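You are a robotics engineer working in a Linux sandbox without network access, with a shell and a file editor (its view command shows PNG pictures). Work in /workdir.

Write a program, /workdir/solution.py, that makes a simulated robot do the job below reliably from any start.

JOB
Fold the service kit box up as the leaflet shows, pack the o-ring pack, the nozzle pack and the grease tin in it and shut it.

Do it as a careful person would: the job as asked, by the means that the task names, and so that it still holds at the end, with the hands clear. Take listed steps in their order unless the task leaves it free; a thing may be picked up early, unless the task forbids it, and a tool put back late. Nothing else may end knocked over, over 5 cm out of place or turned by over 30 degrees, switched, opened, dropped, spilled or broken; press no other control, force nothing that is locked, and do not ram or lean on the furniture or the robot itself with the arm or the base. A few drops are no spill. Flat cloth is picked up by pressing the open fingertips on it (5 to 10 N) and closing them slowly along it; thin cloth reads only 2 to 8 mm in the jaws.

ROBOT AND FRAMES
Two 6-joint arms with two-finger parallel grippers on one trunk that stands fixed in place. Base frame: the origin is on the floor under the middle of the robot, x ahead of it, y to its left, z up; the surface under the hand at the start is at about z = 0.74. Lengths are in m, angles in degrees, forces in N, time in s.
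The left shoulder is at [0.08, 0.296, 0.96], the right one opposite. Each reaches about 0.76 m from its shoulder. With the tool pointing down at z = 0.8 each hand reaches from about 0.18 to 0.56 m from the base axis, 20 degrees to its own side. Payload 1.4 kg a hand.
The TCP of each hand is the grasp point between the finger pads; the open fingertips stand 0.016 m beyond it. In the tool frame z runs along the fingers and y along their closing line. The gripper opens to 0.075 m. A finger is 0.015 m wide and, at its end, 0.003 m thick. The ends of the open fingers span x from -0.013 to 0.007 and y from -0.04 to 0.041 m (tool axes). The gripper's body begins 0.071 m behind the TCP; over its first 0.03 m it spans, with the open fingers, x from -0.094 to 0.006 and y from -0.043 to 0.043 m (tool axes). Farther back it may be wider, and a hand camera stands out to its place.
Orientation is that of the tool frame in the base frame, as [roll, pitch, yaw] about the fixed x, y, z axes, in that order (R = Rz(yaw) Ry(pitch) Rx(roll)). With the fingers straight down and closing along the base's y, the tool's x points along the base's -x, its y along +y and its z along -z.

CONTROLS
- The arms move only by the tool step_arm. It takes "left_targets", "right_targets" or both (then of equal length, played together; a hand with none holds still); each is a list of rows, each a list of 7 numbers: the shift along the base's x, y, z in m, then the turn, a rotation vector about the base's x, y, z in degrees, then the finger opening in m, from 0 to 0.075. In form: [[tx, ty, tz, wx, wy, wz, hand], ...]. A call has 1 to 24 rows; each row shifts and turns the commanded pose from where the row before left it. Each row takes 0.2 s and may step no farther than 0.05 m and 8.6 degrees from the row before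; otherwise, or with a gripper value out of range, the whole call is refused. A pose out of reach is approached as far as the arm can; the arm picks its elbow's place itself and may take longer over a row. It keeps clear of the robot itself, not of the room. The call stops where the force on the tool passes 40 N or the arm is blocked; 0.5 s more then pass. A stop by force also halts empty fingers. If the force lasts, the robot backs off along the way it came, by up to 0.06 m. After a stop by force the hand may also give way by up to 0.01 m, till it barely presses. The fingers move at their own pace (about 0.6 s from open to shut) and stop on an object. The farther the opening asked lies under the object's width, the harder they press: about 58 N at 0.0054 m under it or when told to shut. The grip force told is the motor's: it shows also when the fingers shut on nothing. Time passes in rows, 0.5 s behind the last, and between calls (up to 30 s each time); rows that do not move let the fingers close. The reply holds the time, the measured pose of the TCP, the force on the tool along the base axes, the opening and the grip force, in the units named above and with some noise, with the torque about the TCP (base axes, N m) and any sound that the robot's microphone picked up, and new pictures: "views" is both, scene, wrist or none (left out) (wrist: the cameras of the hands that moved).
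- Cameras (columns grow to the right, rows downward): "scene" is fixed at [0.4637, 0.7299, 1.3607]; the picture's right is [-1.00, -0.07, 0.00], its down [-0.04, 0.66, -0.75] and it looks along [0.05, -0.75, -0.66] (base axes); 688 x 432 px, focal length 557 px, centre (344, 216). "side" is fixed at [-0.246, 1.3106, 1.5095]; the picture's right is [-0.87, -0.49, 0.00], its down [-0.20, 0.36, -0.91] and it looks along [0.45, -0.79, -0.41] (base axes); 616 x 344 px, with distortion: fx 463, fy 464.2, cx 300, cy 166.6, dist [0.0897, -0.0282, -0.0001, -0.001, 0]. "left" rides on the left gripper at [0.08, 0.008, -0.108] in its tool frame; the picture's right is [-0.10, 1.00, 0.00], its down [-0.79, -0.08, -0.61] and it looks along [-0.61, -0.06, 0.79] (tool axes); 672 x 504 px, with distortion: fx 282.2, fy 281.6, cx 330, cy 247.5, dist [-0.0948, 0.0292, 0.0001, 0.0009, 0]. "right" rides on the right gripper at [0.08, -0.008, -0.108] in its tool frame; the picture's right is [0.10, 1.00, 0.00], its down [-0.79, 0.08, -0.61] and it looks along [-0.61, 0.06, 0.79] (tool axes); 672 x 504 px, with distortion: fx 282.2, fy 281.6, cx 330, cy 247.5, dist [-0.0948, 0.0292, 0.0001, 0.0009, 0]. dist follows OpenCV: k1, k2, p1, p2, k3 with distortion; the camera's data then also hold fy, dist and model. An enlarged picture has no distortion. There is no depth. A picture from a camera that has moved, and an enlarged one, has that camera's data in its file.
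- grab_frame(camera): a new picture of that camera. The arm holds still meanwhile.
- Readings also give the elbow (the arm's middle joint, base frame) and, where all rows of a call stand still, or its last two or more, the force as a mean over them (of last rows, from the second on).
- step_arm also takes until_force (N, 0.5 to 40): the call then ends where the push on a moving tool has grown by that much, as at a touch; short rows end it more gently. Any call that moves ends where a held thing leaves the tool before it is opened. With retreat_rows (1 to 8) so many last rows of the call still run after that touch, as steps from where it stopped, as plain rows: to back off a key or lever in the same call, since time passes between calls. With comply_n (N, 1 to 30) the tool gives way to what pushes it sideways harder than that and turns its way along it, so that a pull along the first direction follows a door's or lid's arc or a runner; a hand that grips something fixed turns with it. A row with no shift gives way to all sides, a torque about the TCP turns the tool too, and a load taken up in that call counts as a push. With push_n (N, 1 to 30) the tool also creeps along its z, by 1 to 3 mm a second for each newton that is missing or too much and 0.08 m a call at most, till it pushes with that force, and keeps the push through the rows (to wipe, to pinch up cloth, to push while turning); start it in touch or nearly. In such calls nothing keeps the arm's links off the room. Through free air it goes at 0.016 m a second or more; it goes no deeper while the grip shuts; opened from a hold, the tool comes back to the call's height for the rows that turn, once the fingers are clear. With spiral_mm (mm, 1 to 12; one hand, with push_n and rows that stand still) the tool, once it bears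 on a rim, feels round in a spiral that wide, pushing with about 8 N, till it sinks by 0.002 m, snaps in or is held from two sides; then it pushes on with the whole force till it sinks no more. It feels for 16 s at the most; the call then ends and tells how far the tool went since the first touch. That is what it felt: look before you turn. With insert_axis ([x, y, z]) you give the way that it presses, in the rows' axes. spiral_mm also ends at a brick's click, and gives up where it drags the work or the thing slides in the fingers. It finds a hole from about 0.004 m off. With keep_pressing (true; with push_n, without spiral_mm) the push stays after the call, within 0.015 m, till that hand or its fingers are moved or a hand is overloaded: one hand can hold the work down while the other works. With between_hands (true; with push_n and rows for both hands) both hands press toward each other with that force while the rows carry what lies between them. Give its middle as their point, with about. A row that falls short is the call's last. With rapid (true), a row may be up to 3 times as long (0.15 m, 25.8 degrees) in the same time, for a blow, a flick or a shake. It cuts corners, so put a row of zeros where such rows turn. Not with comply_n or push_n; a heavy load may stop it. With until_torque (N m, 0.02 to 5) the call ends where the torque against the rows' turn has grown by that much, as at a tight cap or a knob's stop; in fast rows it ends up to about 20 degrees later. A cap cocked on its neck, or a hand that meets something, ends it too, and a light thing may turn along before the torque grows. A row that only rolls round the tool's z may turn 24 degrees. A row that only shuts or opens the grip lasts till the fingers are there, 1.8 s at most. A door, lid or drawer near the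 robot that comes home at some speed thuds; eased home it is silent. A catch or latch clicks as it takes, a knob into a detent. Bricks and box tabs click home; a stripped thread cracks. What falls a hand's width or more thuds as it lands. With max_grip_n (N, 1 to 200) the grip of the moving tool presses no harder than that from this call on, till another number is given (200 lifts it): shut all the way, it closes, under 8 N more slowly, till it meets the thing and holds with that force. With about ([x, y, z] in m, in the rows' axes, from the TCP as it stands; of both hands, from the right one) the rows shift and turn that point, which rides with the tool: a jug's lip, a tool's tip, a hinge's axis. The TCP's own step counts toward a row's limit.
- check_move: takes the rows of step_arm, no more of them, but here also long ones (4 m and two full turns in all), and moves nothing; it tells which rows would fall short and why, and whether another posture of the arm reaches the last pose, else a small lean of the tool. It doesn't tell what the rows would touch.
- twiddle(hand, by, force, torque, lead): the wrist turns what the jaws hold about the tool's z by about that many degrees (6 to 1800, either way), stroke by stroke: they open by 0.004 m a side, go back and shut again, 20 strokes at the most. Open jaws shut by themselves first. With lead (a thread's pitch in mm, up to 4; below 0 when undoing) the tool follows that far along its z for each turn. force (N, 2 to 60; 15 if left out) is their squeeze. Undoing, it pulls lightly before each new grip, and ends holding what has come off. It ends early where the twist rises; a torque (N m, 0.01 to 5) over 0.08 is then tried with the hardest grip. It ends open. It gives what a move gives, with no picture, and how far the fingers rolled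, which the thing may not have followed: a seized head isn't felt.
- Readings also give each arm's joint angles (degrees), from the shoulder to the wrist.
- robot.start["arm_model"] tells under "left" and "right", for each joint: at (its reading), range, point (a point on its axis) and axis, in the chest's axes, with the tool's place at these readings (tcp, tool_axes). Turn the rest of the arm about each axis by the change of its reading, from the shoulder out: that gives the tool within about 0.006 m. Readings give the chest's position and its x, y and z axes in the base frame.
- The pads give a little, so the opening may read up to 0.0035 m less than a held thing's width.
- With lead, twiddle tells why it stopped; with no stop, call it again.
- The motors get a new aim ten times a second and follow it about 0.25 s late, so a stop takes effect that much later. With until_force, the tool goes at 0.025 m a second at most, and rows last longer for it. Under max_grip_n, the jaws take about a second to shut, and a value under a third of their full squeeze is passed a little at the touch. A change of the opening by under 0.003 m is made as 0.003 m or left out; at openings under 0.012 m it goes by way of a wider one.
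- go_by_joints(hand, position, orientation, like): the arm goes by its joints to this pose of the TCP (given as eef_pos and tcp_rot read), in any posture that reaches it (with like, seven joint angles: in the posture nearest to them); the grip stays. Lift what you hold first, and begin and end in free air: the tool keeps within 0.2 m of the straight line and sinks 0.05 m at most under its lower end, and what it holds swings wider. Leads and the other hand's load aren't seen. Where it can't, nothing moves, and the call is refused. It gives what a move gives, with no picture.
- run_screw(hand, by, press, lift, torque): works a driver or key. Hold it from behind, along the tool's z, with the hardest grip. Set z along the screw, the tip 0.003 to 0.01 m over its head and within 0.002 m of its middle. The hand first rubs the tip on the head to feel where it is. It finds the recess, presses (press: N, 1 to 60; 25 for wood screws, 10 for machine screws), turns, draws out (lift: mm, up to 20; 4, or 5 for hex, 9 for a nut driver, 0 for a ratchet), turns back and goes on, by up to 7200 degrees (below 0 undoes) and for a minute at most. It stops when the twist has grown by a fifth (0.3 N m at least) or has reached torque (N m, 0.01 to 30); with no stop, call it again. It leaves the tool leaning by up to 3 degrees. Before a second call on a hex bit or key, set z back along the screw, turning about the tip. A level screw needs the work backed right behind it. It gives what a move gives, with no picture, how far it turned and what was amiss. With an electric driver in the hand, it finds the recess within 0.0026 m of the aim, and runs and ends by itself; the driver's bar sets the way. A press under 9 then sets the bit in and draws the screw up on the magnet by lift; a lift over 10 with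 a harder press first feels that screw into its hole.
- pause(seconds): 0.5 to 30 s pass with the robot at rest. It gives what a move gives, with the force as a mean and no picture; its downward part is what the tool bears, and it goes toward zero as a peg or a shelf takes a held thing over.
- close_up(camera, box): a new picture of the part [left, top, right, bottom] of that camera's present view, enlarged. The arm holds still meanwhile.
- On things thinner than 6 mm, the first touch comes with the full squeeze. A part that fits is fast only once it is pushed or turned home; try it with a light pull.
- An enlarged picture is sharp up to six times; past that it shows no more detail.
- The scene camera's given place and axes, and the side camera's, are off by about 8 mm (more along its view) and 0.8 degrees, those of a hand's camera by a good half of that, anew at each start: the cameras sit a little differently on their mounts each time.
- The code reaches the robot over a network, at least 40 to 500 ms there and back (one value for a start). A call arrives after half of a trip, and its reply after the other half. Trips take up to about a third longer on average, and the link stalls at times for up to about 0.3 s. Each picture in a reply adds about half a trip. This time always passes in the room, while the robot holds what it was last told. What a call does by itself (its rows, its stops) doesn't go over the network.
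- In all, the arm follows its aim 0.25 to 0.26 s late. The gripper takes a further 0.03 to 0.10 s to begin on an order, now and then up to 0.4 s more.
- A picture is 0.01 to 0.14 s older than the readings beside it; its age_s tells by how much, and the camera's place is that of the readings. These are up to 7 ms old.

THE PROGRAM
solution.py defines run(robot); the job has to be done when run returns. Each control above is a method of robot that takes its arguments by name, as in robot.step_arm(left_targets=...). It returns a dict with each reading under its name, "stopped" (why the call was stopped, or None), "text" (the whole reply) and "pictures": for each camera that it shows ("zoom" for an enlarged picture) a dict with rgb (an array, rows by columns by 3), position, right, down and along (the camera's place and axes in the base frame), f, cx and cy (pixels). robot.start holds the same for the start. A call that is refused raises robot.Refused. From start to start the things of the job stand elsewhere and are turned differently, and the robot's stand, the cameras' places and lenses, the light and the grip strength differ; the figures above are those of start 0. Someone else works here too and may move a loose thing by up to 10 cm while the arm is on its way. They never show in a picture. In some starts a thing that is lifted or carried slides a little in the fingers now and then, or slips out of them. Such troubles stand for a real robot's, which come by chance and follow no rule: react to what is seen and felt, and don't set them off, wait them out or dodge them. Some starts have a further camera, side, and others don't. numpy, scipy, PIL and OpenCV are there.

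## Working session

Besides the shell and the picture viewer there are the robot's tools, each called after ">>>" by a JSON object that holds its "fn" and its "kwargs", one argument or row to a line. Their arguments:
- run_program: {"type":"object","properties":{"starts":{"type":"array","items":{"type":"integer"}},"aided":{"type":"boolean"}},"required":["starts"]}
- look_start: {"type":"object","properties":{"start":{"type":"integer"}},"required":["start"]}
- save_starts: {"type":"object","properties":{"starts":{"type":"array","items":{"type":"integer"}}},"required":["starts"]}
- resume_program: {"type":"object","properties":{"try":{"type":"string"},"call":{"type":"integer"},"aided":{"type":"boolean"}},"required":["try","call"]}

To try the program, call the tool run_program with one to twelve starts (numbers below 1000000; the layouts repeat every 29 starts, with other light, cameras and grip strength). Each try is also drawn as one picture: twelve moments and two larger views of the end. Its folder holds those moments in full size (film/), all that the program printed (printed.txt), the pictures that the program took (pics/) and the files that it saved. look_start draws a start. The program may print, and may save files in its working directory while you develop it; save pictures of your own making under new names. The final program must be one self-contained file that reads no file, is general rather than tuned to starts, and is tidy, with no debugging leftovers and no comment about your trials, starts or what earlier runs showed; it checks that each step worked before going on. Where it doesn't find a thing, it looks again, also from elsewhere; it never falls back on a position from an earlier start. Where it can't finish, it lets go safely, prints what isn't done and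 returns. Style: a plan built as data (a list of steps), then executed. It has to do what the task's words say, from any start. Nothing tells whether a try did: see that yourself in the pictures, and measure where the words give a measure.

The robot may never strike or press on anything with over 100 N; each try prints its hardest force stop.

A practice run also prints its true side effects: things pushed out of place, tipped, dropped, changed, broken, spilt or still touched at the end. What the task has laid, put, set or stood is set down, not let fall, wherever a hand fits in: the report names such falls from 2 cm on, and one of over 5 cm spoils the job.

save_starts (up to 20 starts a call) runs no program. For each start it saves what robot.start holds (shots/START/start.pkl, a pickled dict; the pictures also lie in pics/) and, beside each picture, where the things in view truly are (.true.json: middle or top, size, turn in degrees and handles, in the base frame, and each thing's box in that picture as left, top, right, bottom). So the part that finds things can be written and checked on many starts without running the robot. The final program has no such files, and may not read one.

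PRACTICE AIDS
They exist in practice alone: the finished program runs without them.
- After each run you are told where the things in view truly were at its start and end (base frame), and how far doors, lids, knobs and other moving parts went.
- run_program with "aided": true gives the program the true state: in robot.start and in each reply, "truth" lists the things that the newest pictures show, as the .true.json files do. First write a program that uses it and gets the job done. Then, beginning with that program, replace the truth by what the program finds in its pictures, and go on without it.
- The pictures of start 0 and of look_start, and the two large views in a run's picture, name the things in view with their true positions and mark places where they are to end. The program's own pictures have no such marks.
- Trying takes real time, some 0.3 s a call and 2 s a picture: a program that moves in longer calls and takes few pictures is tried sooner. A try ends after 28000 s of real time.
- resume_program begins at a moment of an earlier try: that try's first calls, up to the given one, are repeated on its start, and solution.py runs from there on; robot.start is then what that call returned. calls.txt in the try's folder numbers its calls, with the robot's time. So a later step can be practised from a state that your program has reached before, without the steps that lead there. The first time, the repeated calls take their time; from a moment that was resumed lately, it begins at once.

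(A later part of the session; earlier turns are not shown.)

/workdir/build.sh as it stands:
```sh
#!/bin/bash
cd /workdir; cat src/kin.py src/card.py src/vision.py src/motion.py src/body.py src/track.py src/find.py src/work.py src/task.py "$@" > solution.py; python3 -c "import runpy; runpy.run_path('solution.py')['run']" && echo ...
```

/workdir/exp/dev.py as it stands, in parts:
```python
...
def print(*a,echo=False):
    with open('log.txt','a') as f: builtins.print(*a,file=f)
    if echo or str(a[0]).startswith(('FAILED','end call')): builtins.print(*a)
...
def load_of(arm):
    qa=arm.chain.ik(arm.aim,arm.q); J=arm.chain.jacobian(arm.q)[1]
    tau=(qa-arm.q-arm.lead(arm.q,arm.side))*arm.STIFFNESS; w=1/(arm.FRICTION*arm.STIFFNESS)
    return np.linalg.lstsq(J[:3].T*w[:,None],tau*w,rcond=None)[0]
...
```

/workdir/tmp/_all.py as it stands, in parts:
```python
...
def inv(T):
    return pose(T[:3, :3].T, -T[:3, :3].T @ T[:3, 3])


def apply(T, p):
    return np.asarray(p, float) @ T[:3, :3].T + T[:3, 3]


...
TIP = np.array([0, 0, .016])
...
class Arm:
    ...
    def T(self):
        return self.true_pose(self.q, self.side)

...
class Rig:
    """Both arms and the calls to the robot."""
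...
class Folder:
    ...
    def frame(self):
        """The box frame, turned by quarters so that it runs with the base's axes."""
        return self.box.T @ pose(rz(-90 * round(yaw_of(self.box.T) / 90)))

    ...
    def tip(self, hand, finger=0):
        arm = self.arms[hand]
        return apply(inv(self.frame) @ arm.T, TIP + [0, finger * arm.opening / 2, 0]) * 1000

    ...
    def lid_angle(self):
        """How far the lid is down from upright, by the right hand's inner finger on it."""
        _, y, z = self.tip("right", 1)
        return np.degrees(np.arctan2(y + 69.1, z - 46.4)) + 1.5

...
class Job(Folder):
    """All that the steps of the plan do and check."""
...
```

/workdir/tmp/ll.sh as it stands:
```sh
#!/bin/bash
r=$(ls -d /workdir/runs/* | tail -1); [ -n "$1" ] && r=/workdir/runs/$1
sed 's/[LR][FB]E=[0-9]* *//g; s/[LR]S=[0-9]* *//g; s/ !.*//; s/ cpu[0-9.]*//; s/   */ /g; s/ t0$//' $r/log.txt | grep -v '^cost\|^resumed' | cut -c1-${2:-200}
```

```bash
cd /workdir && ls exp; tail -n 175 runs/114_start1018/calls.txt | cut -c1-140 | head -90; grep -l "slipped off the tuck" runs/*/printed.txt runs/*/log.txt 2>/dev/null
```

```text
dev.py
dev_old.py
e1.py
e10.py
e11.py
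e12.py
e13.py
e14.py
e15.py
e16.py
e17.py
e18.py
e19.py
e2.py
e20.py
e21.py
e22.py
e23.py
e24.py
e25.py
e26.py
e27.py
e28.py
e29.py
e3.py
e30.py
e31.py
e32.py
e33.py
e34.py
e35.py
e36.py
e4.py
e5.py
e6.py
e7.py
e8.py
e9.py
u4.py
x1.py
x2.py
x3.py
x4.py
x5.py
x6.py
x7.py
x8.py
x9.py
747 1483.0 s step_arm
748 1484.0 s step_arm
749 1485.3 s step_arm
750 1486.4 s step_arm
751 1487.5 s step_arm
752 1488.9 s step_arm
753 1490.2 s step_arm
754 1492.0 s step_arm
755 1493.1 s step_arm
756 1494.6 s step_arm
757 1495.7 s step_arm
758 1497.1 s step_arm
759 1499.6 s step_arm
760 1503.3 s step_arm
761 1503.5 s close_up
762 1503.7 s close_up
763 1504.0 s close_up
764 1507.0 s close_up
765 1507.3 s close_up
766 1507.6 s close_up
767 1519.3 s step_arm
768 1519.5 s close_up
769 1519.7 s close_up
770 1520.0 s close_up
771 1533.0 s step_arm
772 1534.4 s step_arm
773 1535.4 s step_arm
774 1537.9 s step_arm
775 1540.6 s step_arm
776 1541.9 s step_arm
777 1544.6 s step_arm
778 1547.7 s step_arm
779 1549.0 s step_arm
780 1550.3 s step_arm
781 1552.6 s step_arm
782 1556.1 s step_arm
783 1558.3 s step_arm
784 1559.6 s step_arm
785 1560.7 s step_arm
786 1561.7 s step_arm
787 1563.2 s step_arm
788 1565.1 s step_arm
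789 1566.2 s step_arm
790 1567.6 s step_arm
791 1568.9 s step_arm
792 1570.4 s step_arm
793 1572.9 s step_arm
794 1576.3 s step_arm
795 1576.5 s close_up
796 1576.8 s close_up
797 1577.1 s close_up
798 1583.2 s step_arm
799 1584.2 s step_arm
800 1585.3 s step_arm
801 1586.4 s step_arm
802 1588.9 s step_arm
803 1591.4 s step_arm
804 1592.4 s step_arm
805 1595.1 s step_arm
806 1598.2 s step_arm
807 1599.5 s step_arm
808 1600.6 s step_arm
809 1602.8 s step_arm
810 1606.1 s step_arm
811 1608.4 s step_arm
812 1609.7 s step_arm
813 1610.9 s step_arm
814 1612.0 s step_arm
815 1613.3 s step_arm
816 1614.4 s step_arm
817 1615.5 s step_arm
818 1616.5 s step_arm
819 1617.8 s step_arm
820 1619.7 s step_arm
821 1620.7 s step_arm
822 1622.2 s step_arm
823 1623.7 s step_arm
824 1625.3 s step_arm
825 1627.8 s step_arm
826 1631.4 s step_arm
827 1631.7 s close_up
828 1631.9 s close_up
829 1632.3 s close_up
830 1638.2 s step_arm
831 1639.2 s step_arm
832 1640.3 s step_arm
833 1641.3 s step_arm
834 1643.8 s step_arm
835 1646.3 s step_arm
836 1647.3 s step_arm
runs/114_start1018/printed.txt
```

```bash
cd /workdir && ls -lt exp | head -8; for f in $(ls -t exp/*.py | grep -v dev | head -3); do echo "## $f"; cat $f; done; cat tmp/ex.sh tmp/lc.sh; ls runs/114_start1018/pics | tail -70 | tr '\n' ' '
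```

```text
total 204
-rw-r--r-- 1 agent agent     8 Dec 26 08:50 u4.py
-rw-r--r-- 1 agent agent 10480 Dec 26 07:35 dev.py
-rw-r--r-- 1 agent agent   487 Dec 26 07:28 x9.py
-rw-r--r-- 1 agent agent  1350 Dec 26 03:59 x8.py
-rw-r--r-- 1 agent agent   256 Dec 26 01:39 x7.py
-rw-r--r-- 1 agent agent    98 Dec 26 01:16 x6.py
-rw-r--r-- 1 agent agent   388 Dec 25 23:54 x5.py
## exp/u4.py
UNTIL=3
## exp/x9.py
def run(robot):
    job=load('095_start39/ck_22.pkl',robot); job.rig.take(robot.start)
    for h,a in job.arms.items():
        job.rig.reset(h, Way(PARK[h]).moved(np.array([.01, 0, -.015])).T); job.rig.go(h, Way(PARK[h], 0.))
    steps=plan(job); job.box.angles|={'lid':54,'back wall':49,'tuck':28}; job.box.T[1,3]+=.008; job.look(steps[22].creases)
    WATCH.update(angles=('back wall','lid','tuck'),step=4.)
    ON[0]=job
    attempt(job,'shut',job.shut); job.look(steps[22].creases)
## exp/x8.py
_mv=Rig.move; ON=[None]; LAST=[0]
WATCH=dict(method='shut',angles=('lid','tuck','back wall'),hands=HANDS,finger={'left':0,'right':1},cam='scene',step=3.5)
def line(job,force=False):
    W=WATCH; r=job.rig.robot; r.fresh={}; r.grab_frame(camera=W['cam']); p=true_place(job); ta=truth_angles(r.fresh.values())
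    out=(' '.join(f'{h[0]}{job.tip(h,W["finger"][h]).round()}'+(f'F{(job.frame[:3,:3].T@load_of(job.arms[h])).round()[1:]} o{job.arms[h].opening*1000:.0f}' if len(W['hands'])==1 else '') for h in W['hands']),' '.join(f'{abbr(k)}={ta[k]:.0f}' for k in W['angles'] if k in ta),f'b{((p[0]-job.box.T[:3,3])*1000).round()} {p[1]:.0f} t{p[2]}' if p else '')
    key=np.r_[job.tip('left'),job.tip('right'),[ta.get(k,0) for k in W['angles']]]
    out+=(' '.join(f'{job.arms[h].force.round()}' for h in HANDS),)*W.get('forces',0)
    if force or np.abs(key-LAST[0]).max()>W['step']: print(r.n,*out); LAST[0]=key
def mv(rig,paths,*a,**k):
    _mv(rig,paths,*a,**k)
    if ON[0]: line(ON[0])
Rig.move=mv
def watch(method,**more):
    WATCH.update(more); inner=getattr(Job,method)
    def outer(job,*a):
        ON[0]=job
        try: inner(job,*a)
        except Trouble as e: print('Trouble',e)
        finally: ON[0]=None
        raise SystemExit
    setattr(Job,method,outer)
_run=run
def run(robot):
    try: _run(robot)
    except SystemExit: pass
#!/bin/bash
# unusual events of runs: ex.sh 068
for d in /workdir/runs/$1_start*; do echo "== ${d##*/}"; python3 - $d <<'PY'
import sys,re
step=None;n=0;out=[]
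def flush():
    if out or n>1+need and not step.startswith('[2]'): print(' ',step[:34],f'x{n}',' | '.join(out)[:int(400)])
need=0
for l in open(sys.argv[1]+'/log.txt'):
    if l.startswith('['):
        if step: flush()
        step=l.split(' call')[0];n=0;out=[];need=0
    elif l.startswith('  look'):
        n+=1
        if re.match(r'  look\d+x',l): out.append(l.split()[0]+' '+l.split()[3])
    elif l.startswith('  >'):
        need+=1
        if not l.startswith(('  > bring','  > make','  > clear')): out.append(l.strip()[:22])
    elif l.startswith('  call'):
        if 'click' in l and len(l)<50: continue
        out.append(re.sub(r"out of reach, approached as far as the arm can: row \d+|the commanded pose is now.*|\(1 is at the shoulder\)|['\[\]]|stopped in ",'',l.strip())[:105])
    elif l.startswith(('Trouble','FAILED')): out.append('T:'+l.strip().split(': ')[-1][:40])
flush()
PY
done
#!/bin/bash
/workdir/tmp/ll.sh "$1" "${2:-200}" | sed 's/\. / /g; s/\.\]/]/g; s/\[ /[/g; s/-0\([] ]\)/0\1/g'
739_zoom.json 739_zoom.png 742_right.json 742_right.png 759_right.json 759_right.png 761_zoom.json 761_zoom.png 762_zoom.json 762_zoom.png 763_zoom.json 763_zoom.png 766_right.json 766_right.png 781_right.json 781_right.png 783_zoom.json 783_zoom.png 784_zoom.json 784_zoom.png 785_zoom.json 785_zoom.png 824_zoom.json 824_zoom.png 825_zoom.json 825_zoom.png 826_zoom.json 826_zoom.png 827_zoom.json 827_zoom.png 828_zoom.json 828_zoom.png 829_zoom.json 829_zoom.png 831_zoom.json 831_zoom.png 832_zoom.json 832_zoom.png 833_zoom.json 833_zoom.png 859_zoom.json 859_zoom.png 860_zoom.json 860_zoom.png 861_zoom.json 861_zoom.png 892_zoom.json 892_zoom.png 893_zoom.json 893_zoom.png 894_zoom.json 894_zoom.png 932_zoom.json 932_zoom.png 933_zoom.json 933_zoom.png 934_zoom.json 934_zoom.png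 972_zoom.json 972_zoom.png 973_zoom.json 973_zoom.png 974_zoom.json 974_zoom.png 984_zoom.json 984_zoom.png 985_zoom.json 985_zoom.png 986_zoom.json 986_zoom.png 
```

```bash
cd /workdir && cat > exp/y1.py <<'E'
_mv=Rig.move; ON=[None]
def mv(rig,paths,*a,**k):
    _mv(rig,paths,*a,**k)
    job=ON[0]
    if job:
        import sys
        f=sys._getframe(1)
        while f.f_code.co_name in ('go','follow','reach','approach','mv'): f=f.f_back
        w=paths.get('left'); want=(apply(inv(job.frame)@w[-1].T,TIP)*1000).round(1)[1:] if w else ''
        print('   m',rig.robot.n,f.f_code.co_name,'L',job.tip('left').round(1),'want',want,'F',(job.frame[:3,:3].T@load_of(job.arms['left'])).round(1)[1:],'R',job.tip('right',1).round(1)[1:],f'lid{job.lid_angle():.1f}')
Rig.move=mv
_shut=Job.shut
def shut(job):
    ON[0]=job
    try: _shut(job)
    finally: ON[0]=None
Job.shut=shut
E
./build.sh exp/dev.py exp/y1.py
```

```text
built
```

>>> {"fn": "run_program", "kwargs": {
  "starts": [1018,1047,1076],
  "aided": true
}}

```text
start 1018: the program ran to its end; ended at 1540 s after 803 calls; force stops 0; side effects: none; picture: runs/115_start1018/film.png
truly, at the start (base frame, m): service kit box middle [0.327, -0.046, 0.741], turned -109.0 degrees; o-ring pack middle [0.439, 0.233, 0.749], turned -180.0 degrees; service kit box inside top [0.329, -0.047, 0.743], turned -109.0 degrees; nozzle pack middle [0.336, -0.227, 0.749], turned -179.0 degrees; grease tin middle [0.62, -0.26, 0.749], turned -155.0 degrees; service kit box left side middle [0.363, 0.057, 0.741], turned to 0.0 degrees (shut 90.0, open 0.0); service kit box left front ear middle [0.274, 0.088, 0.741], turned to -0.0 degrees (shut 90.0, open 0.0); service kit box right back ear middle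 [0.378, -0.179, 0.741], turned to 0.0 degrees (shut 90.0, open 0.0); service kit box right side middle [0.292, -0.149, 0.741], turned to 0.0 degrees (shut 90.0, open 0.0); service kit box front wall middle [0.241, -0.016, 0.741], turned to -0.0 degrees (shut 90.0, open 0.0); service kit box left back ear middle [0.449, 0.027, 0.741], turned to 0.0 degrees (shut 90.0, open 0.0); service kit box wall top middle [0.216, -0.008, 0.741], turned to -0.0 degrees (shut 90.0, open 0.0); service kit box inner wall middle [0.192, 0.001, 0.741], turned to -0.0 degrees (shut 90.0, open 0.0); service kit box right lid wing middle [0.466, -0.199, 0.741], turned to 0.0 degrees (shut 90.0, open 0.0); service kit box back wall middle [0.414, -0.076, 0.741], turned to -0.0 degrees (shut 90.0, open 0.0); service kit box right front ear middle [0.203, -0.118, 0.741], turned to -0.0 degrees (shut 90.0, open 0.0)
truly, at the end (base frame, m): service kit box middle [0.357, 0.03, 0.741], turned -179.0 degrees; o-ring pack middle [0.386, 0.056, 0.752], turned 180.0 degrees; service kit box inside top [0.357, 0.028, 0.743], turned -179.0 degrees; nozzle pack middle [0.381, 0.002, 0.752], turned -179.0 degrees; grease tin middle [0.312, 0.027, 0.752], turned -153.0 degrees; service kit box wall top middle [0.356, 0.096, 0.787], turned to 89.7 degrees (shut 90.0, open 0.0); service kit box right front ear middle [0.298, 0.095, 0.764], turned to 89.6 degrees (shut 90.0, open 0.0); service kit box front wall middle [0.356, 0.099, 0.764], turned to 89.3 degrees (shut 90.0, open 0.0); service kit box inner wall middle [0.356, 0.092, 0.764], turned to 89.4 degrees (shut 90.0, open 0.0); service kit box lid flap middle [0.356, 0.089, 0.762], turned to 87.4 degrees (shut 90.0, open 0.0); service kit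 box left front ear middle [0.414, 0.097, 0.764], turned to 89.6 degrees (shut 90.0, open 0.0); service kit box right back ear middle [0.297, -0.037, 0.764], turned to 89.7 degrees (shut 90.0, open 0.0); service kit box right side middle [0.271, 0.029, 0.764], turned to 89.4 degrees (shut 90.0, open 0.0); service kit box right lid wing middle [0.275, 0.026, 0.766], turned to 87.8 degrees (shut 90.0, open 0.0); service kit box lid middle [0.357, 0.025, 0.783], turned to 92.8 degrees (shut 90.0, open 0.0); service kit box back wall middle [0.358, -0.039, 0.764], turned to 90.2 degrees (shut 90.0, open 0.0)
truly, parts that move: service kit box left side turns from 90 (shut) to 0 (open) degrees: 0 at the start, -0.1 to 140.1 on the way, 89.4 at the end; service kit box left front ear turns from 90 (shut) to 0 (open) degrees: -0 at the start, -8.1 to 160.9 on the way, 89.6 at the end; service kit box right back ear turns from 90 (shut) to 0 (open) degrees: 0 at the start, -7.3 to 149.8 on the way, 89.7 at the end; service kit box right side turns from 90 (shut) to 0 (open) degrees: 0 at the start, -0.1 to 139.6 on the way, 89.4 at the end; service kit box front wall turns from 90 (shut) to 0 (open) degrees: -0 at the start, -0.1 to 90.8 on the way, 89.3 at the end; service kit box left back ear turns from 90 (shut) to 0 (open) degrees: 0 at the start, -8.4 to 151.7 on the way, 89.7 at the end; service kit box wall top turns from 90 (shut) to 0 (open) degrees: -0 at the start, -0 to 110.8 on the way, 89.7 at the end; service kit box inner wall turns from 90 (shut) to 0 (open) degrees: -0 at the start, -0 to 107.6 on the way, 89.4 at the end
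end call 800 real1456

start 1047: the program ran to its end; ended at 1450 s after 754 calls; force stops 0; side effects: none; picture: runs/115_start1047/film.png
truly, at the start (base frame, m): service kit box middle [0.327, -0.046, 0.741], turned -109.0 degrees; o-ring pack middle [0.439, 0.233, 0.749], turned -180.0 degrees; service kit box inside top [0.329, -0.047, 0.743], turned -109.0 degrees; nozzle pack middle [0.336, -0.227, 0.749], turned -179.0 degrees; grease tin middle [0.62, -0.26, 0.749], turned -155.0 degrees; service kit box left front ear middle [0.274, 0.088, 0.741], turned to -0.0 degrees (shut 90.0, open 0.0); service kit box front wall middle [0.241, -0.016, 0.741], turned to -0.0 degrees (shut 90.0, open 0.0); service kit box wall top middle [0.216, -0.008, 0.741], turned to -0.0 degrees (shut 90.0, open 0.0); service kit box inner wall middle [0.192, 0.001, 0.741], turned to -0.0 degrees (shut 90.0, open 0.0); service kit box left side middle [0.363, 0.057, 0.741], turned to 0.0 degrees (shut 90.0, open 0.0); service kit box right side middle [0.292, -0.149, 0.741], turned to 0.0 degrees (shut 90.0, open 0.0); service kit box right back ear middle [0.378, -0.179, 0.741], turned to 0.0 degrees (shut 90.0, open 0.0); service kit box right front ear middle [0.203, -0.118, 0.741], turned to -0.0 degrees (shut 90.0, open 0.0); service kit box left back ear middle [0.449, 0.027, 0.741], turned to 0.0 degrees (shut 90.0, open 0.0); service kit box back wall middle [0.414, -0.076, 0.741], turned to -0.0 degrees (shut 90.0, open 0.0); service kit box right lid wing middle [0.466, -0.199, 0.741], turned to 0.0 degrees (shut 90.0, open 0.0)
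truly, at the end (base frame, m): service kit box middle [0.356, 0.033, 0.741], turned -179.0 degrees; o-ring pack middle [0.381, 0.059, 0.752], turned -179.0 degrees; service kit box inside top [0.356, 0.032, 0.743], turned -179.0 degrees; nozzle pack middle [0.381, 0.007, 0.752], turned -179.0 degrees; grease tin middle [0.306, 0.031, 0.752], turned -153.0 degrees; service kit box wall top middle [0.354, 0.099, 0.787], turned to 86.8 degrees (shut 90.0, open 0.0); service kit box right front ear middle [0.296, 0.098, 0.764], turned to 89.6 degrees (shut 90.0, open 0.0); service kit box front wall middle [0.354, 0.103, 0.764], turned to 89.4 degrees (shut 90.0, open 0.0); service kit box inner wall middle [0.354, 0.096, 0.765], turned to 92.2 degrees (shut 90.0, open 0.0); service kit box lid flap middle [0.355, 0.092, 0.762], turned to 87.6 degrees (shut 90.0, open 0.0); service kit box left front ear middle [0.413, 0.1, 0.764], turned to 89.6 degrees (shut 90.0, open 0.0); service kit box right side middle [0.269, 0.032, 0.764], turned to 89.4 degrees (shut 90.0, open 0.0); service kit box right lid wing middle [0.273, 0.029, 0.766], turned to 87.9 degrees (shut 90.0, open 0.0); service kit box right back ear middle [0.295, -0.033, 0.764], turned to 89.8 degrees (shut 90.0, open 0.0); service kit box lid middle [0.356, 0.029, 0.783], turned to 92.6 degrees (shut 90.0, open 0.0); service kit box back wall middle [0.357, -0.036, 0.764], turned to 90.3 degrees (shut 90.0, open 0.0)
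truly, parts that move: service kit box left front ear turns from 90 (shut) to 0 (open) degrees: -0 at the start, -7.5 to 153.7 on the way, 89.6 at the end; service kit box front wall turns from 90 (shut) to 0 (open) degrees: -0 at the start, -0.1 to 90.7 on the way, 89.4 at the end; service kit box wall top turns from 90 (shut) to 0 (open) degrees: -0 at the start, -0 to 110.7 on the way, 86.8 at the end; service kit box inner wall turns from 90 (shut) to 0 (open) degrees: -0 at the start, -0 to 110.7 on the way, 92.2 at the end; service kit box left side turns from 90 (shut) to 0 (open) degrees: 0 at the start, -0.1 to 139.8 on the way, 89.4 at the end; service kit box right side turns from 90 (shut) to 0 (open) degrees: 0 at the start, -0.1 to 139.4 on the way, 89.4 at the end; service kit box right back ear turns from 90 (shut) to 0 (open) degrees: 0 at the start, -6.9 to 151.3 on the way, 89.8 at the end; service kit box right front ear turns from 90 (shut) to 0 (open) degrees: -0 at the start, -6.7 to 157.8 on the way, 89.6 at the end
end call 751 real1437

start 1076: the program ran to its end; ended at 1647 s after 836 calls; force stops 0; side effects: none; picture: runs/115_start1076/film.png
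truly, at the start (base frame, m): service kit box middle [0.327, -0.046, 0.741], turned -109.0 degrees; o-ring pack middle [0.439, 0.233, 0.749], turned -180.0 degrees; service kit box inside top [0.329, -0.047, 0.743], turned -109.0 degrees; nozzle pack middle [0.336, -0.227, 0.749], turned -179.0 degrees; grease tin middle [0.62, -0.26, 0.749], turned -155.0 degrees; service kit box left front ear middle [0.274, 0.088, 0.741], turned to -0.0 degrees (shut 90.0, open 0.0); service kit box left side middle [0.363, 0.057, 0.741], turned to 0.0 degrees (shut 90.0, open 0.0); service kit box front wall middle [0.241, -0.016, 0.741], turned to -0.0 degrees (shut 90.0, open 0.0); service kit box right back ear middle [0.378, -0.179, 0.741], turned to 0.0 degrees (shut 90.0, open 0.0); service kit box left back ear middle [0.449, 0.027, 0.741], turned to 0.0 degrees (shut 90.0, open 0.0); service kit box wall top middle [0.216, -0.008, 0.741], turned to -0.0 degrees (shut 90.0, open 0.0); service kit box right side middle [0.292, -0.149, 0.741], turned to 0.0 degrees (shut 90.0, open 0.0); service kit box inner wall middle [0.192, 0.001, 0.741], turned to -0.0 degrees (shut 90.0, open 0.0); service kit box right lid wing middle [0.466, -0.199, 0.741], turned to 0.0 degrees (shut 90.0, open 0.0); service kit box back wall middle [0.414, -0.076, 0.741], turned to -0.0 degrees (shut 90.0, open 0.0); service kit box right front ear middle [0.203, -0.118, 0.741], turned to -0.0 degrees (shut 90.0, open 0.0)
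truly, at the end (base frame, m): service kit box middle [0.354, 0.031, 0.741], turned -179.0 degrees; o-ring pack middle [0.381, 0.056, 0.752], turned 180.0 degrees; service kit box inside top [0.354, 0.03, 0.743], turned -179.0 degrees; nozzle pack middle [0.38, 0.001, 0.752], turned -179.0 degrees; grease tin middle [0.305, 0.028, 0.752], turned -153.0 degrees; service kit box wall top middle [0.354, 0.097, 0.786], turned to 90.9 degrees (shut 90.0, open 0.0); service kit box right front ear middle [0.296, 0.097, 0.764], turned to 89.6 degrees (shut 90.0, open 0.0); service kit box front wall middle [0.354, 0.101, 0.764], turned to 89.3 degrees (shut 90.0, open 0.0); service kit box inner wall middle [0.354, 0.093, 0.764], turned to 88.2 degrees (shut 90.0, open 0.0); service kit box lid flap middle [0.354, 0.09, 0.762], turned to 87.6 degrees (shut 90.0, open 0.0); service kit box left front ear middle [0.412, 0.098, 0.764], turned to 89.6 degrees (shut 90.0, open 0.0); service kit box right back ear middle [0.294, -0.035, 0.764], turned to 89.8 degrees (shut 90.0, open 0.0); service kit box right side middle [0.268, 0.03, 0.764], turned to 89.4 degrees (shut 90.0, open 0.0); service kit box right lid wing middle [0.272, 0.028, 0.766], turned to 87.8 degrees (shut 90.0, open 0.0); service kit box lid middle [0.355, 0.027, 0.783], turned to 92.6 degrees (shut 90.0, open 0.0); service kit box back wall middle [0.355, -0.038, 0.764], turned to 90.4 degrees (shut 90.0, open 0.0)
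truly, parts that move: service kit box left front ear turns from 90 (shut) to 0 (open) degrees: -0 at the start, -6.7 to 153.7 on the way, 89.6 at the end; service kit box left side turns from 90 (shut) to 0 (open) degrees: 0 at the start, -0.1 to 139.1 on the way, 89.4 at the end; service kit box front wall turns from 90 (shut) to 0 (open) degrees: -0 at the start, -0.1 to 90.7 on the way, 89.3 at the end; service kit box right back ear turns from 90 (shut) to 0 (open) degrees: 0 at the start, -6.8 to 152.3 on the way, 89.8 at the end; service kit box left back ear turns from 90 (shut) to 0 (open) degrees: 0 at the start, -6.8 to 152.5 on the way, 89.8 at the end; service kit box wall top turns from 90 (shut) to 0 (open) degrees: -0 at the start, -0.1 to 109.8 on the way, 90.9 at the end; service kit box right side turns from 90 (shut) to 0 (open) degrees: 0 at the start, 0 to 139.3 on the way, 89.4 at the end; service kit box inner wall turns from 90 (shut) to 0 (open) degrees: -0 at the start, -0 to 104.5 on the way, 88.2 at the end
end call 833 real1560
```

```bash
cd /workdir && for s in 1018 1047 1076; do echo == $s; grep -B3 "shut the box" runs/115_start$s/log.txt | head -3 | cut -c1-200; grep "tuck_in\|Trouble" runs/115_start$s/log.txt | sed 's/\. / /g' | cut -c1-130; done; tail -n 230 runs/114_start1018/calls.txt | awk '{printf "%s:%s:%s ", $1,$2,substr($4,1,2)}'
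```

```text
== 1018
    held gre o45.5 at [ 0.5 -0.   2.5] yaw26 tilt1
    grease tin [320.3  25.1 742. ] 0
  look752 cpu0.4 t1450 trust0.85 box[363.2  28.6] -89.4 FW=90 WT=84 IW=93 BW=31 T=59 LS=89 LFE=93 LBE=85 LW=88 RS=89 RFE=94 RBE=88 RW=88 || off[-6.2  0.4] -0.1 true: WT=88 RFE=90 LFE=90 !noz[-4.3  0.7
   m 772 tuck_in L [ -2.8  67.1 104.1] want [ 66.5 105.3] F [-0.1  0.1] R [-3.5 86.1] lid60.3
   m 773 tuck_in L [-2.9 52.8 84.5] want [52.4 87.2] F [-3.5 -0.8] R [-3.6 86 ] lid60.3
   m 774 tuck_in L [-1.5 51.3 87.6] want [52.4 87.2] F [-3.5 -1.7] R [-3.6 86.1] lid60.3
   m 775 tuck_in L [-5.4 53.3 74.7] want [53.4 76.7] F [-4  -1.2] R [ 0.1 79.2] lid66.1
   m 776 tuck_in L [-2.9 52.8 76.5] want [53.4 76.7] F [-4.2 -1.6] R [ 0.2 79 ] lid66.3
   m 777 tuck_in L [ 0.2 53.2 77.2] want [53.4 76.7] F [-4.3 -1.6] R [ 0.2 79 ] lid66.3
   m 778 tuck_in L [-0.1 55.3 68.1] want [55.4 66.9] F [-4.9 -2 ] R [ 2.7 74.1] lid70.4
   m 779 tuck_in L [-0.2 55.1 67.8] want [55.4 66.9] F [-4.7 -1.6] R [ 2.7 74.1] lid70.4
   m 780 tuck_in L [-2  54.8 59.6] want [56.5 58 ] F [-4.5 -1.2] R [ 3.8 69.2] lid74.2
   m 781 tuck_in L [-2.1 54.6 59.4] want [56.5 58 ] F [-4.2 -1.1] R [ 3.6 69 ] lid74.2
   m 782 tuck_in L [-1.7 55.6 57.7] want [56.5 58 ] F [-3.6 -0.8] R [ 3.6 69 ] lid74.2
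   m 783 tuck_in L [-2.2 57.1 52.3] want [57  54.1] F [-4.3 -0.1] R [ 6.2 64.5] lid78.0
   m 784 tuck_in L [-1.1 57  53.3] want [57  54.1] F [-4.5 -0.5] R [ 6  64.4] lid78.1
   m 785 tuck_in L [-0.5 57.9 53.7] want  F [-5.2 -0.9] R [ 6.4 54.3] lid85.5
   m 786 tuck_in L [ 1.3 84.4 75.5] want [90.6 69.6] F [-1.3 -1.4] R [ 6.6 53.9] lid85.8
   m 787 tuck_in L [ 1.4 84.4 75.7] want  F [-1.4 -1.5] R [10.4 43.4] lid93.6
== 1047
    held gre o45.2 at [-4.9 -0.1  3.1] yaw25 tilt1
    grease tin [313.9  29.3 742. ] 0
  look699 cpu0.4 t1316 trust0.84 box[361.8  31.9] -89.4 FW=89 WT=89 IW=91 BW=31 T=59 LS=89 LFE=92 LBE=88 LW=87 RS=89 RFE=88 RBE=89 RW=88 || off[-5.8  0.1] -0.1 true: WT=85 IW=94 !o-r[-6.7 -0.4] -1 til
   m 722 tuck_in L [ -3.4  68  104.8] want [ 65.7 107.1] F [-0.9  0 ] R [-5.4 86.2] lid59.6
   m 723 tuck_in L [-3.1 52.2 85.5] want [51.8 88.9] F [-3  -0.9] R [-5.3 86.2] lid59.5
   m 724 tuck_in L [-0.8 50.4 88.3] want [51.8 88.9] F [-2.9 -1.1] R [-5.3 86.2] lid59.5
   m 725 tuck_in L [-5.2 53  75.3] want [53.4 76.7] F [-4.1 -1.4] R [-1.1 78.9] lid65.9
   m 726 tuck_in L [-2.9 53.1 74.8] want [53.4 76.7] F [-3.7 -1 ] R [-1.1 78.8] lid66.0
   m 727 tuck_in L [-1.4 53.2 75.8] want [53.4 76.7] F [-3.6 -0.8] R [-1  78.8] lid66.1
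   m 728 tuck_in L [-3.9 55.3 64.8] want [55.4 66.9] F [-4  -0.8] R [ 1.3 74.2] lid69.9
   m 729 tuck_in L [-3.2 54.5 64.2] want [55.4 66.9] F [-3 -0.] R [ 1.3 74.1] lid70.0
   m 730 tuck_in L [-1.5 55.2 67.1] want [55.4 66.9] F [-3.5 -0.6] R [ 1.4 74.1] lid70.0
   m 731 tuck_in L [-1.1 55.2 58.9] want [56.5 58 ] F [-4.3 -1.1] R [ 3.5 69.2] lid74.1
   m 732 tuck_in L [-0.9 55.3 57.6] want [56.5 58 ] F [-3.7 -0.5] R [ 3.6 69.1] lid74.2
   m 733 tuck_in L [-0.9 57  51.5] want [57  54.1] F [-3.8  0.5] R [ 5.3 65 ] lid77.5
   m 734 tuck_in L [-1  57.3 50.9] want [57  54.1] F [-3.8  0.7] R [ 5.3 65 ] lid77.5
   m 735 tuck_in L [-1.3 57.5 51.8] want [57  54.1] F [-3.4  1 ] R [ 5.3 64.9] lid77.5
   m 736 tuck_in L [-1  57.2 52.3] want [57  54.1] F [-3.2  1.5] R [ 5.3 64.8] lid77.6
   m 737 tuck_in L [-0.9 58.3 54.2] want  F [-4.6  0.1] R [ 5  54.9] lid85.0
   m 738 tuck_in L [-0.2 85.4 73.3] want [90.6 69.6] F [-1.3 -1 ] R [ 5.2 54.7] lid85.1
   m 739 tuck_in L [-0.2 85.3 74.3] want  F [-1.6 -1.3] R [ 9.3 44.3] lid93.0
== 1076
    held gre o45.3 at [-2.8 -0.3  2.3] yaw27 tilt1
    grease tin [312.   25.4 742. ] 0
  look776 cpu0.4 t1478 trust0.84 box[359.9  29.5] -89.8 FW=90 WT=86 IW=93 BW=31 T=60 LS=89 LFE=92 LBE=85 LW=88 RS=89 RFE=93 RBE=89 RW=88 || off[-5.9  0.5] 0.3 true: WT=89 RFE=90 IW=90 !o-r[-4.9 -0.1] 
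   m 800 tuck_in L [ -3.1  63.4 105.7] want [ 65.4 106.9] F [1.5 1.2] R [-4.1 87.1] lid59.5
   m 801 tuck_in L [ 0.1 53  86.2] want [51.7 89.3] F [-3.5 -0.5] R [-4 87.] lid59.6
   m 802 tuck_in L [-0.6 52.1 87.7] want [51.7 89.3] F [-3.6 -1.1] R [-4 87.] lid59.6
   m 803 tuck_in L [-4.6 53  73.8] want [53.4 76.7] F [-3.4 -0.4] R [ 0.2 79.6] lid65.9
   m 804 tuck_in L [ 4.1 51.7 77.8] want [53.4 76.7] F [-3.7 -0.6] R [ 0.2 79.4] lid66.0
   m 805 tuck_in L [ 4.3 52.5 77.8] want [53.4 76.7] F [-3.5 -0.7] R [ 0.2 79.4] lid66.0
   m 806 tuck_in L [-3.2 51.8 74.5] want [53.4 76.7] F [-1.8  0.3] R [ 0.2 79.4] lid66.0
   m 807 tuck_in L [-5  53.1 66.1] want [55.4 66.9] F [-3.2 -0.2] R [ 2.5 75.1] lid69.7
   m 808 tuck_in L [-4  53.8 65.3] want [55.4 66.9] F [-3.1 -0.2] R [ 2.5 75 ] lid69.7
   m 809 tuck_in L [-0.1 54.1 67.1] want [55.4 66.9] F [-2.8 -0 ] R [ 2.5 74.9] lid69.8
   m 810 tuck_in L [-2  55.7 56.9] want [56.5 58 ] F [-3.9 -0.2] R [ 4.5 70.4] lid73.5
   m 811 tuck_in L [-2.1 55.8 56.2] want [56.5 58 ] F [-3.5  0.1] R [ 4.5 70.2] lid73.6
   m 812 tuck_in L [ 2  56  57.9] want [56.5 58 ] F [-3.4  0.4] R [ 4.5 70.2] lid73.6
   m 813 tuck_in L [-0.3 56.8 57.1] want [56.5 58 ] F [-3.1  0.3] R [ 4.4 70.1] lid73.6
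   m 814 tuck_in L [-0.2 56.7 50.1] want [57  54.1] F [-2.9  1.5] R [ 6.6 64.9] lid77.8
   m 815 tuck_in L [-1.9 56.4 50.8] want [57  54.1] F [-3   0.9] R [ 6.6 64.8] lid77.8
   m 816 tuck_in L [-1.6 55.9 52.3] want [57  54.1] F [-2.3  1.8] R [ 6.5 64.8] lid77.8
   m 817 tuck_in L [-1.3 56.8 52.5] want [57  54.1] F [-2.1  2 ] R [ 6.6 64.7] lid77.9
   m 818 tuck_in L [-0.1 57.9 53.9] want  F [-3.3  0.9] R [ 6.2 55 ] lid85.0
   m 819 tuck_in L [ 2.1 83.4 71.4] want [90.6 69.6] F [1  1.4] R [ 6.3 54.8] lid85.1
   m 820 tuck_in L [ 1.5 83.6 71.5] want  F [0.7 1.2] R [10.7 43.4] lid93.7
692:1396.0:st 693:1397.3:st 694:1398.3:st 695:1399.4:st 696:1401.5:st 697:1401.7:gr 698:1405.5:st 699:1405.7:cl 700:1405.9:cl 701:1406.2:cl 702:1409.5:st 703:1411.8:st 704:1412.0:gr 705:1413.6:st 706:1414.8:st 707:1416.3:st 708:1418.8:st 709:1423.1:st 710:1425.4:st 711:1426.4:st 712:1428.3:st 713:1429.6:st 714:1430.7:st 715:1431.7:st 716:1432.8:st 717:1434.1:st 718:1436.2:st 719:1436.3:gr 720:1440.1:st 721:1440.3:cl 722:1440.5:cl 723:1440.8:cl 724:1444.1:st 725:1445.2:st 726:1446.2:st 727:1448.9:st 728:1451.4:st 729:1453.5:st 730:1456.0:st 731:1459.0:st 732:1460.5:st 733:1461.6:st 734:1463.5:st 735:1464.7:st 736:1465.8:st 737:1467.1:st 738:1468.1:st 739:1469.2:st 740:1470.5:st 741:1471.5:st 742:1472.6:st 743:1474.9:st 744:1478.2:st 745:1480.5:st 746:1481.7:st 747:1483.0:st 748:1484.0:st 749:1485.3:st 750:1486.4:st 751:1487.5:st 752:1488.9:st 753:1490.2:st 754:1492.0:st 755:1493.1:st 756:1494.6:st 757:1495.7:st 758:1497.1:st 759:1499.6:st 760:1503.3:st 761:1503.5:cl 762:1503.7:cl 763:1504.0:cl 764:1507.0:cl 765:1507.3:cl 766:1507.6:cl 767:1519.3:st 768:1519.5:cl 769:1519.7:cl 770:1520.0:cl 771:1533.0:st 772:1534.4:st 773:1535.4:st 774:1537.9:st 775:1540.6:st 776:1541.9:st 777:1544.6:st 778:1547.7:st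 779:1549.0:st 780:1550.3:st 781:1552.6:st 782:1556.1:st 783:1558.3:st 784:1559.6:st 785:1560.7:st 786:1561.7:st 787:1563.2:st 788:1565.1:st 789:1566.2:st 790:1567.6:st 791:1568.9:st 792:1570.4:st 793:1572.9:st 794:1576.3:st 795:1576.5:cl 796:1576.8:cl 797:1577.1:cl 798:1583.2:st 799:1584.2:st 800:1585.3:st 801:1586.4:st 802:1588.9:st 803:1591.4:st 804:1592.4:st 805:1595.1:st 806:1598.2:st 807:1599.5:st 808:1600.6:st 809:1602.8:st 810:1606.1:st 811:1608.4:st 812:1609.7:st 813:1610.9:st 814:1612.0:st 815:1613.3:st 816:1614.4:st 817:1615.5:st 818:1616.5:st 819:1617.8:st 820:1619.7:st 821:1620.7:st 822:1622.2:st 823:1623.7:st 824:1625.3:st 825:1627.8:st 826:1631.4:st 827:1631.7:cl 828:1631.9:cl 829:1632.3:cl 830:1638.2:st 831:1639.2:st 832:1640.3:st 833:1641.3:st 834:1643.8:st 835:1646.3:st 836:1647.3:st 837:1650.0:st 838:1653.1:st 839:1654.4:st 840:1655.4:st 841:1656.5:st 842:1658.8:st 843:1662.2:st 844:1664.3:st 845:1665.6:st 846:1666.7:st 847:1668.0:st 848:1669.0:st 849:1670.1:st 850:1671.2:st 851:1672.6:st 852:1673.7:st 853:1674.8:st 854:1675.8:st 855:1677.1:st 856:1678.4:st 857:1679.7:st 858:1680.7:st 859:1682.0:st 860:1683.9:st 861:1685.0:st 862:1686.4:st 863:1687.5:st 864:1689.0:st 865:1691.4:st 866:1694.9:st 867:1695.1:cl 868:1695.5:cl 869:1695.8:cl 870:1701.4:st 871:1702.7:st 872:1704.0:st 873:1706.4:st 874:1708.9:st 875:1710.2:st 876:1712.7:st 877:1715.8:st 878:1717.1:st 879:1718.2:st 880:1719.2:st 881:1721.5:st 882:1724.8:st 883:1726.9:st 884:1727.9:st 885:1729.0:st 886:1730.3:st 887:1731.6:st 888:1732.8:st 889:1733.9:st 890:1735.3:st 891:1736.3:st 892:1737.4:st 893:1738.5:st 894:1739.8:st 895:1741.0:st 896:1742.3:st 897:1743.4:st 898:1744.7:st 899:1746.5:st 900:1747.6:st 901:1749.1:st 902:1750.2:st 903:1751.7:st 904:1754.2:st 905:1757.7:st 906:1757.8:cl 907:1758.2:cl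 908:1758.5:cl 909:1763.5:st 910:1765.4:st 911:1766.5:st 912:1767.8:st 913:1770.9:st 914:1772.0:st 915:1773.2:st 916:1774.5:st 917:1778.1:st 918:1778.3:cl 919:1778.5:cl 920:1778.8:cl 921:1781.0:st 
```

```bash
cd /workdir && python3 - <<'E'
import glob, cv2, numpy as np
d='runs/114_start1018/pics/'
rows=[]
for g in ((783,784,785),(824,825,826),(831,832,833),(859,860,861),(892,893,894)):
    rows.append(np.hstack([cv2.resize(cv2.imread(f'{d}{n}_zoom.png'),(480,340)) for n in g]))
cv2.imwrite('tmp/f1018.png',np.vstack(rows))
E
ls runs/114_start1018/film
```

```text
00_0s.png
01_44s.png
02_94s.png
03_151s.png
04_238s.png
05_370s.png
06_628s.png
07_779s.png
08_961s.png
09_1189s.png
10_1463s.png
11_1781s.png
```

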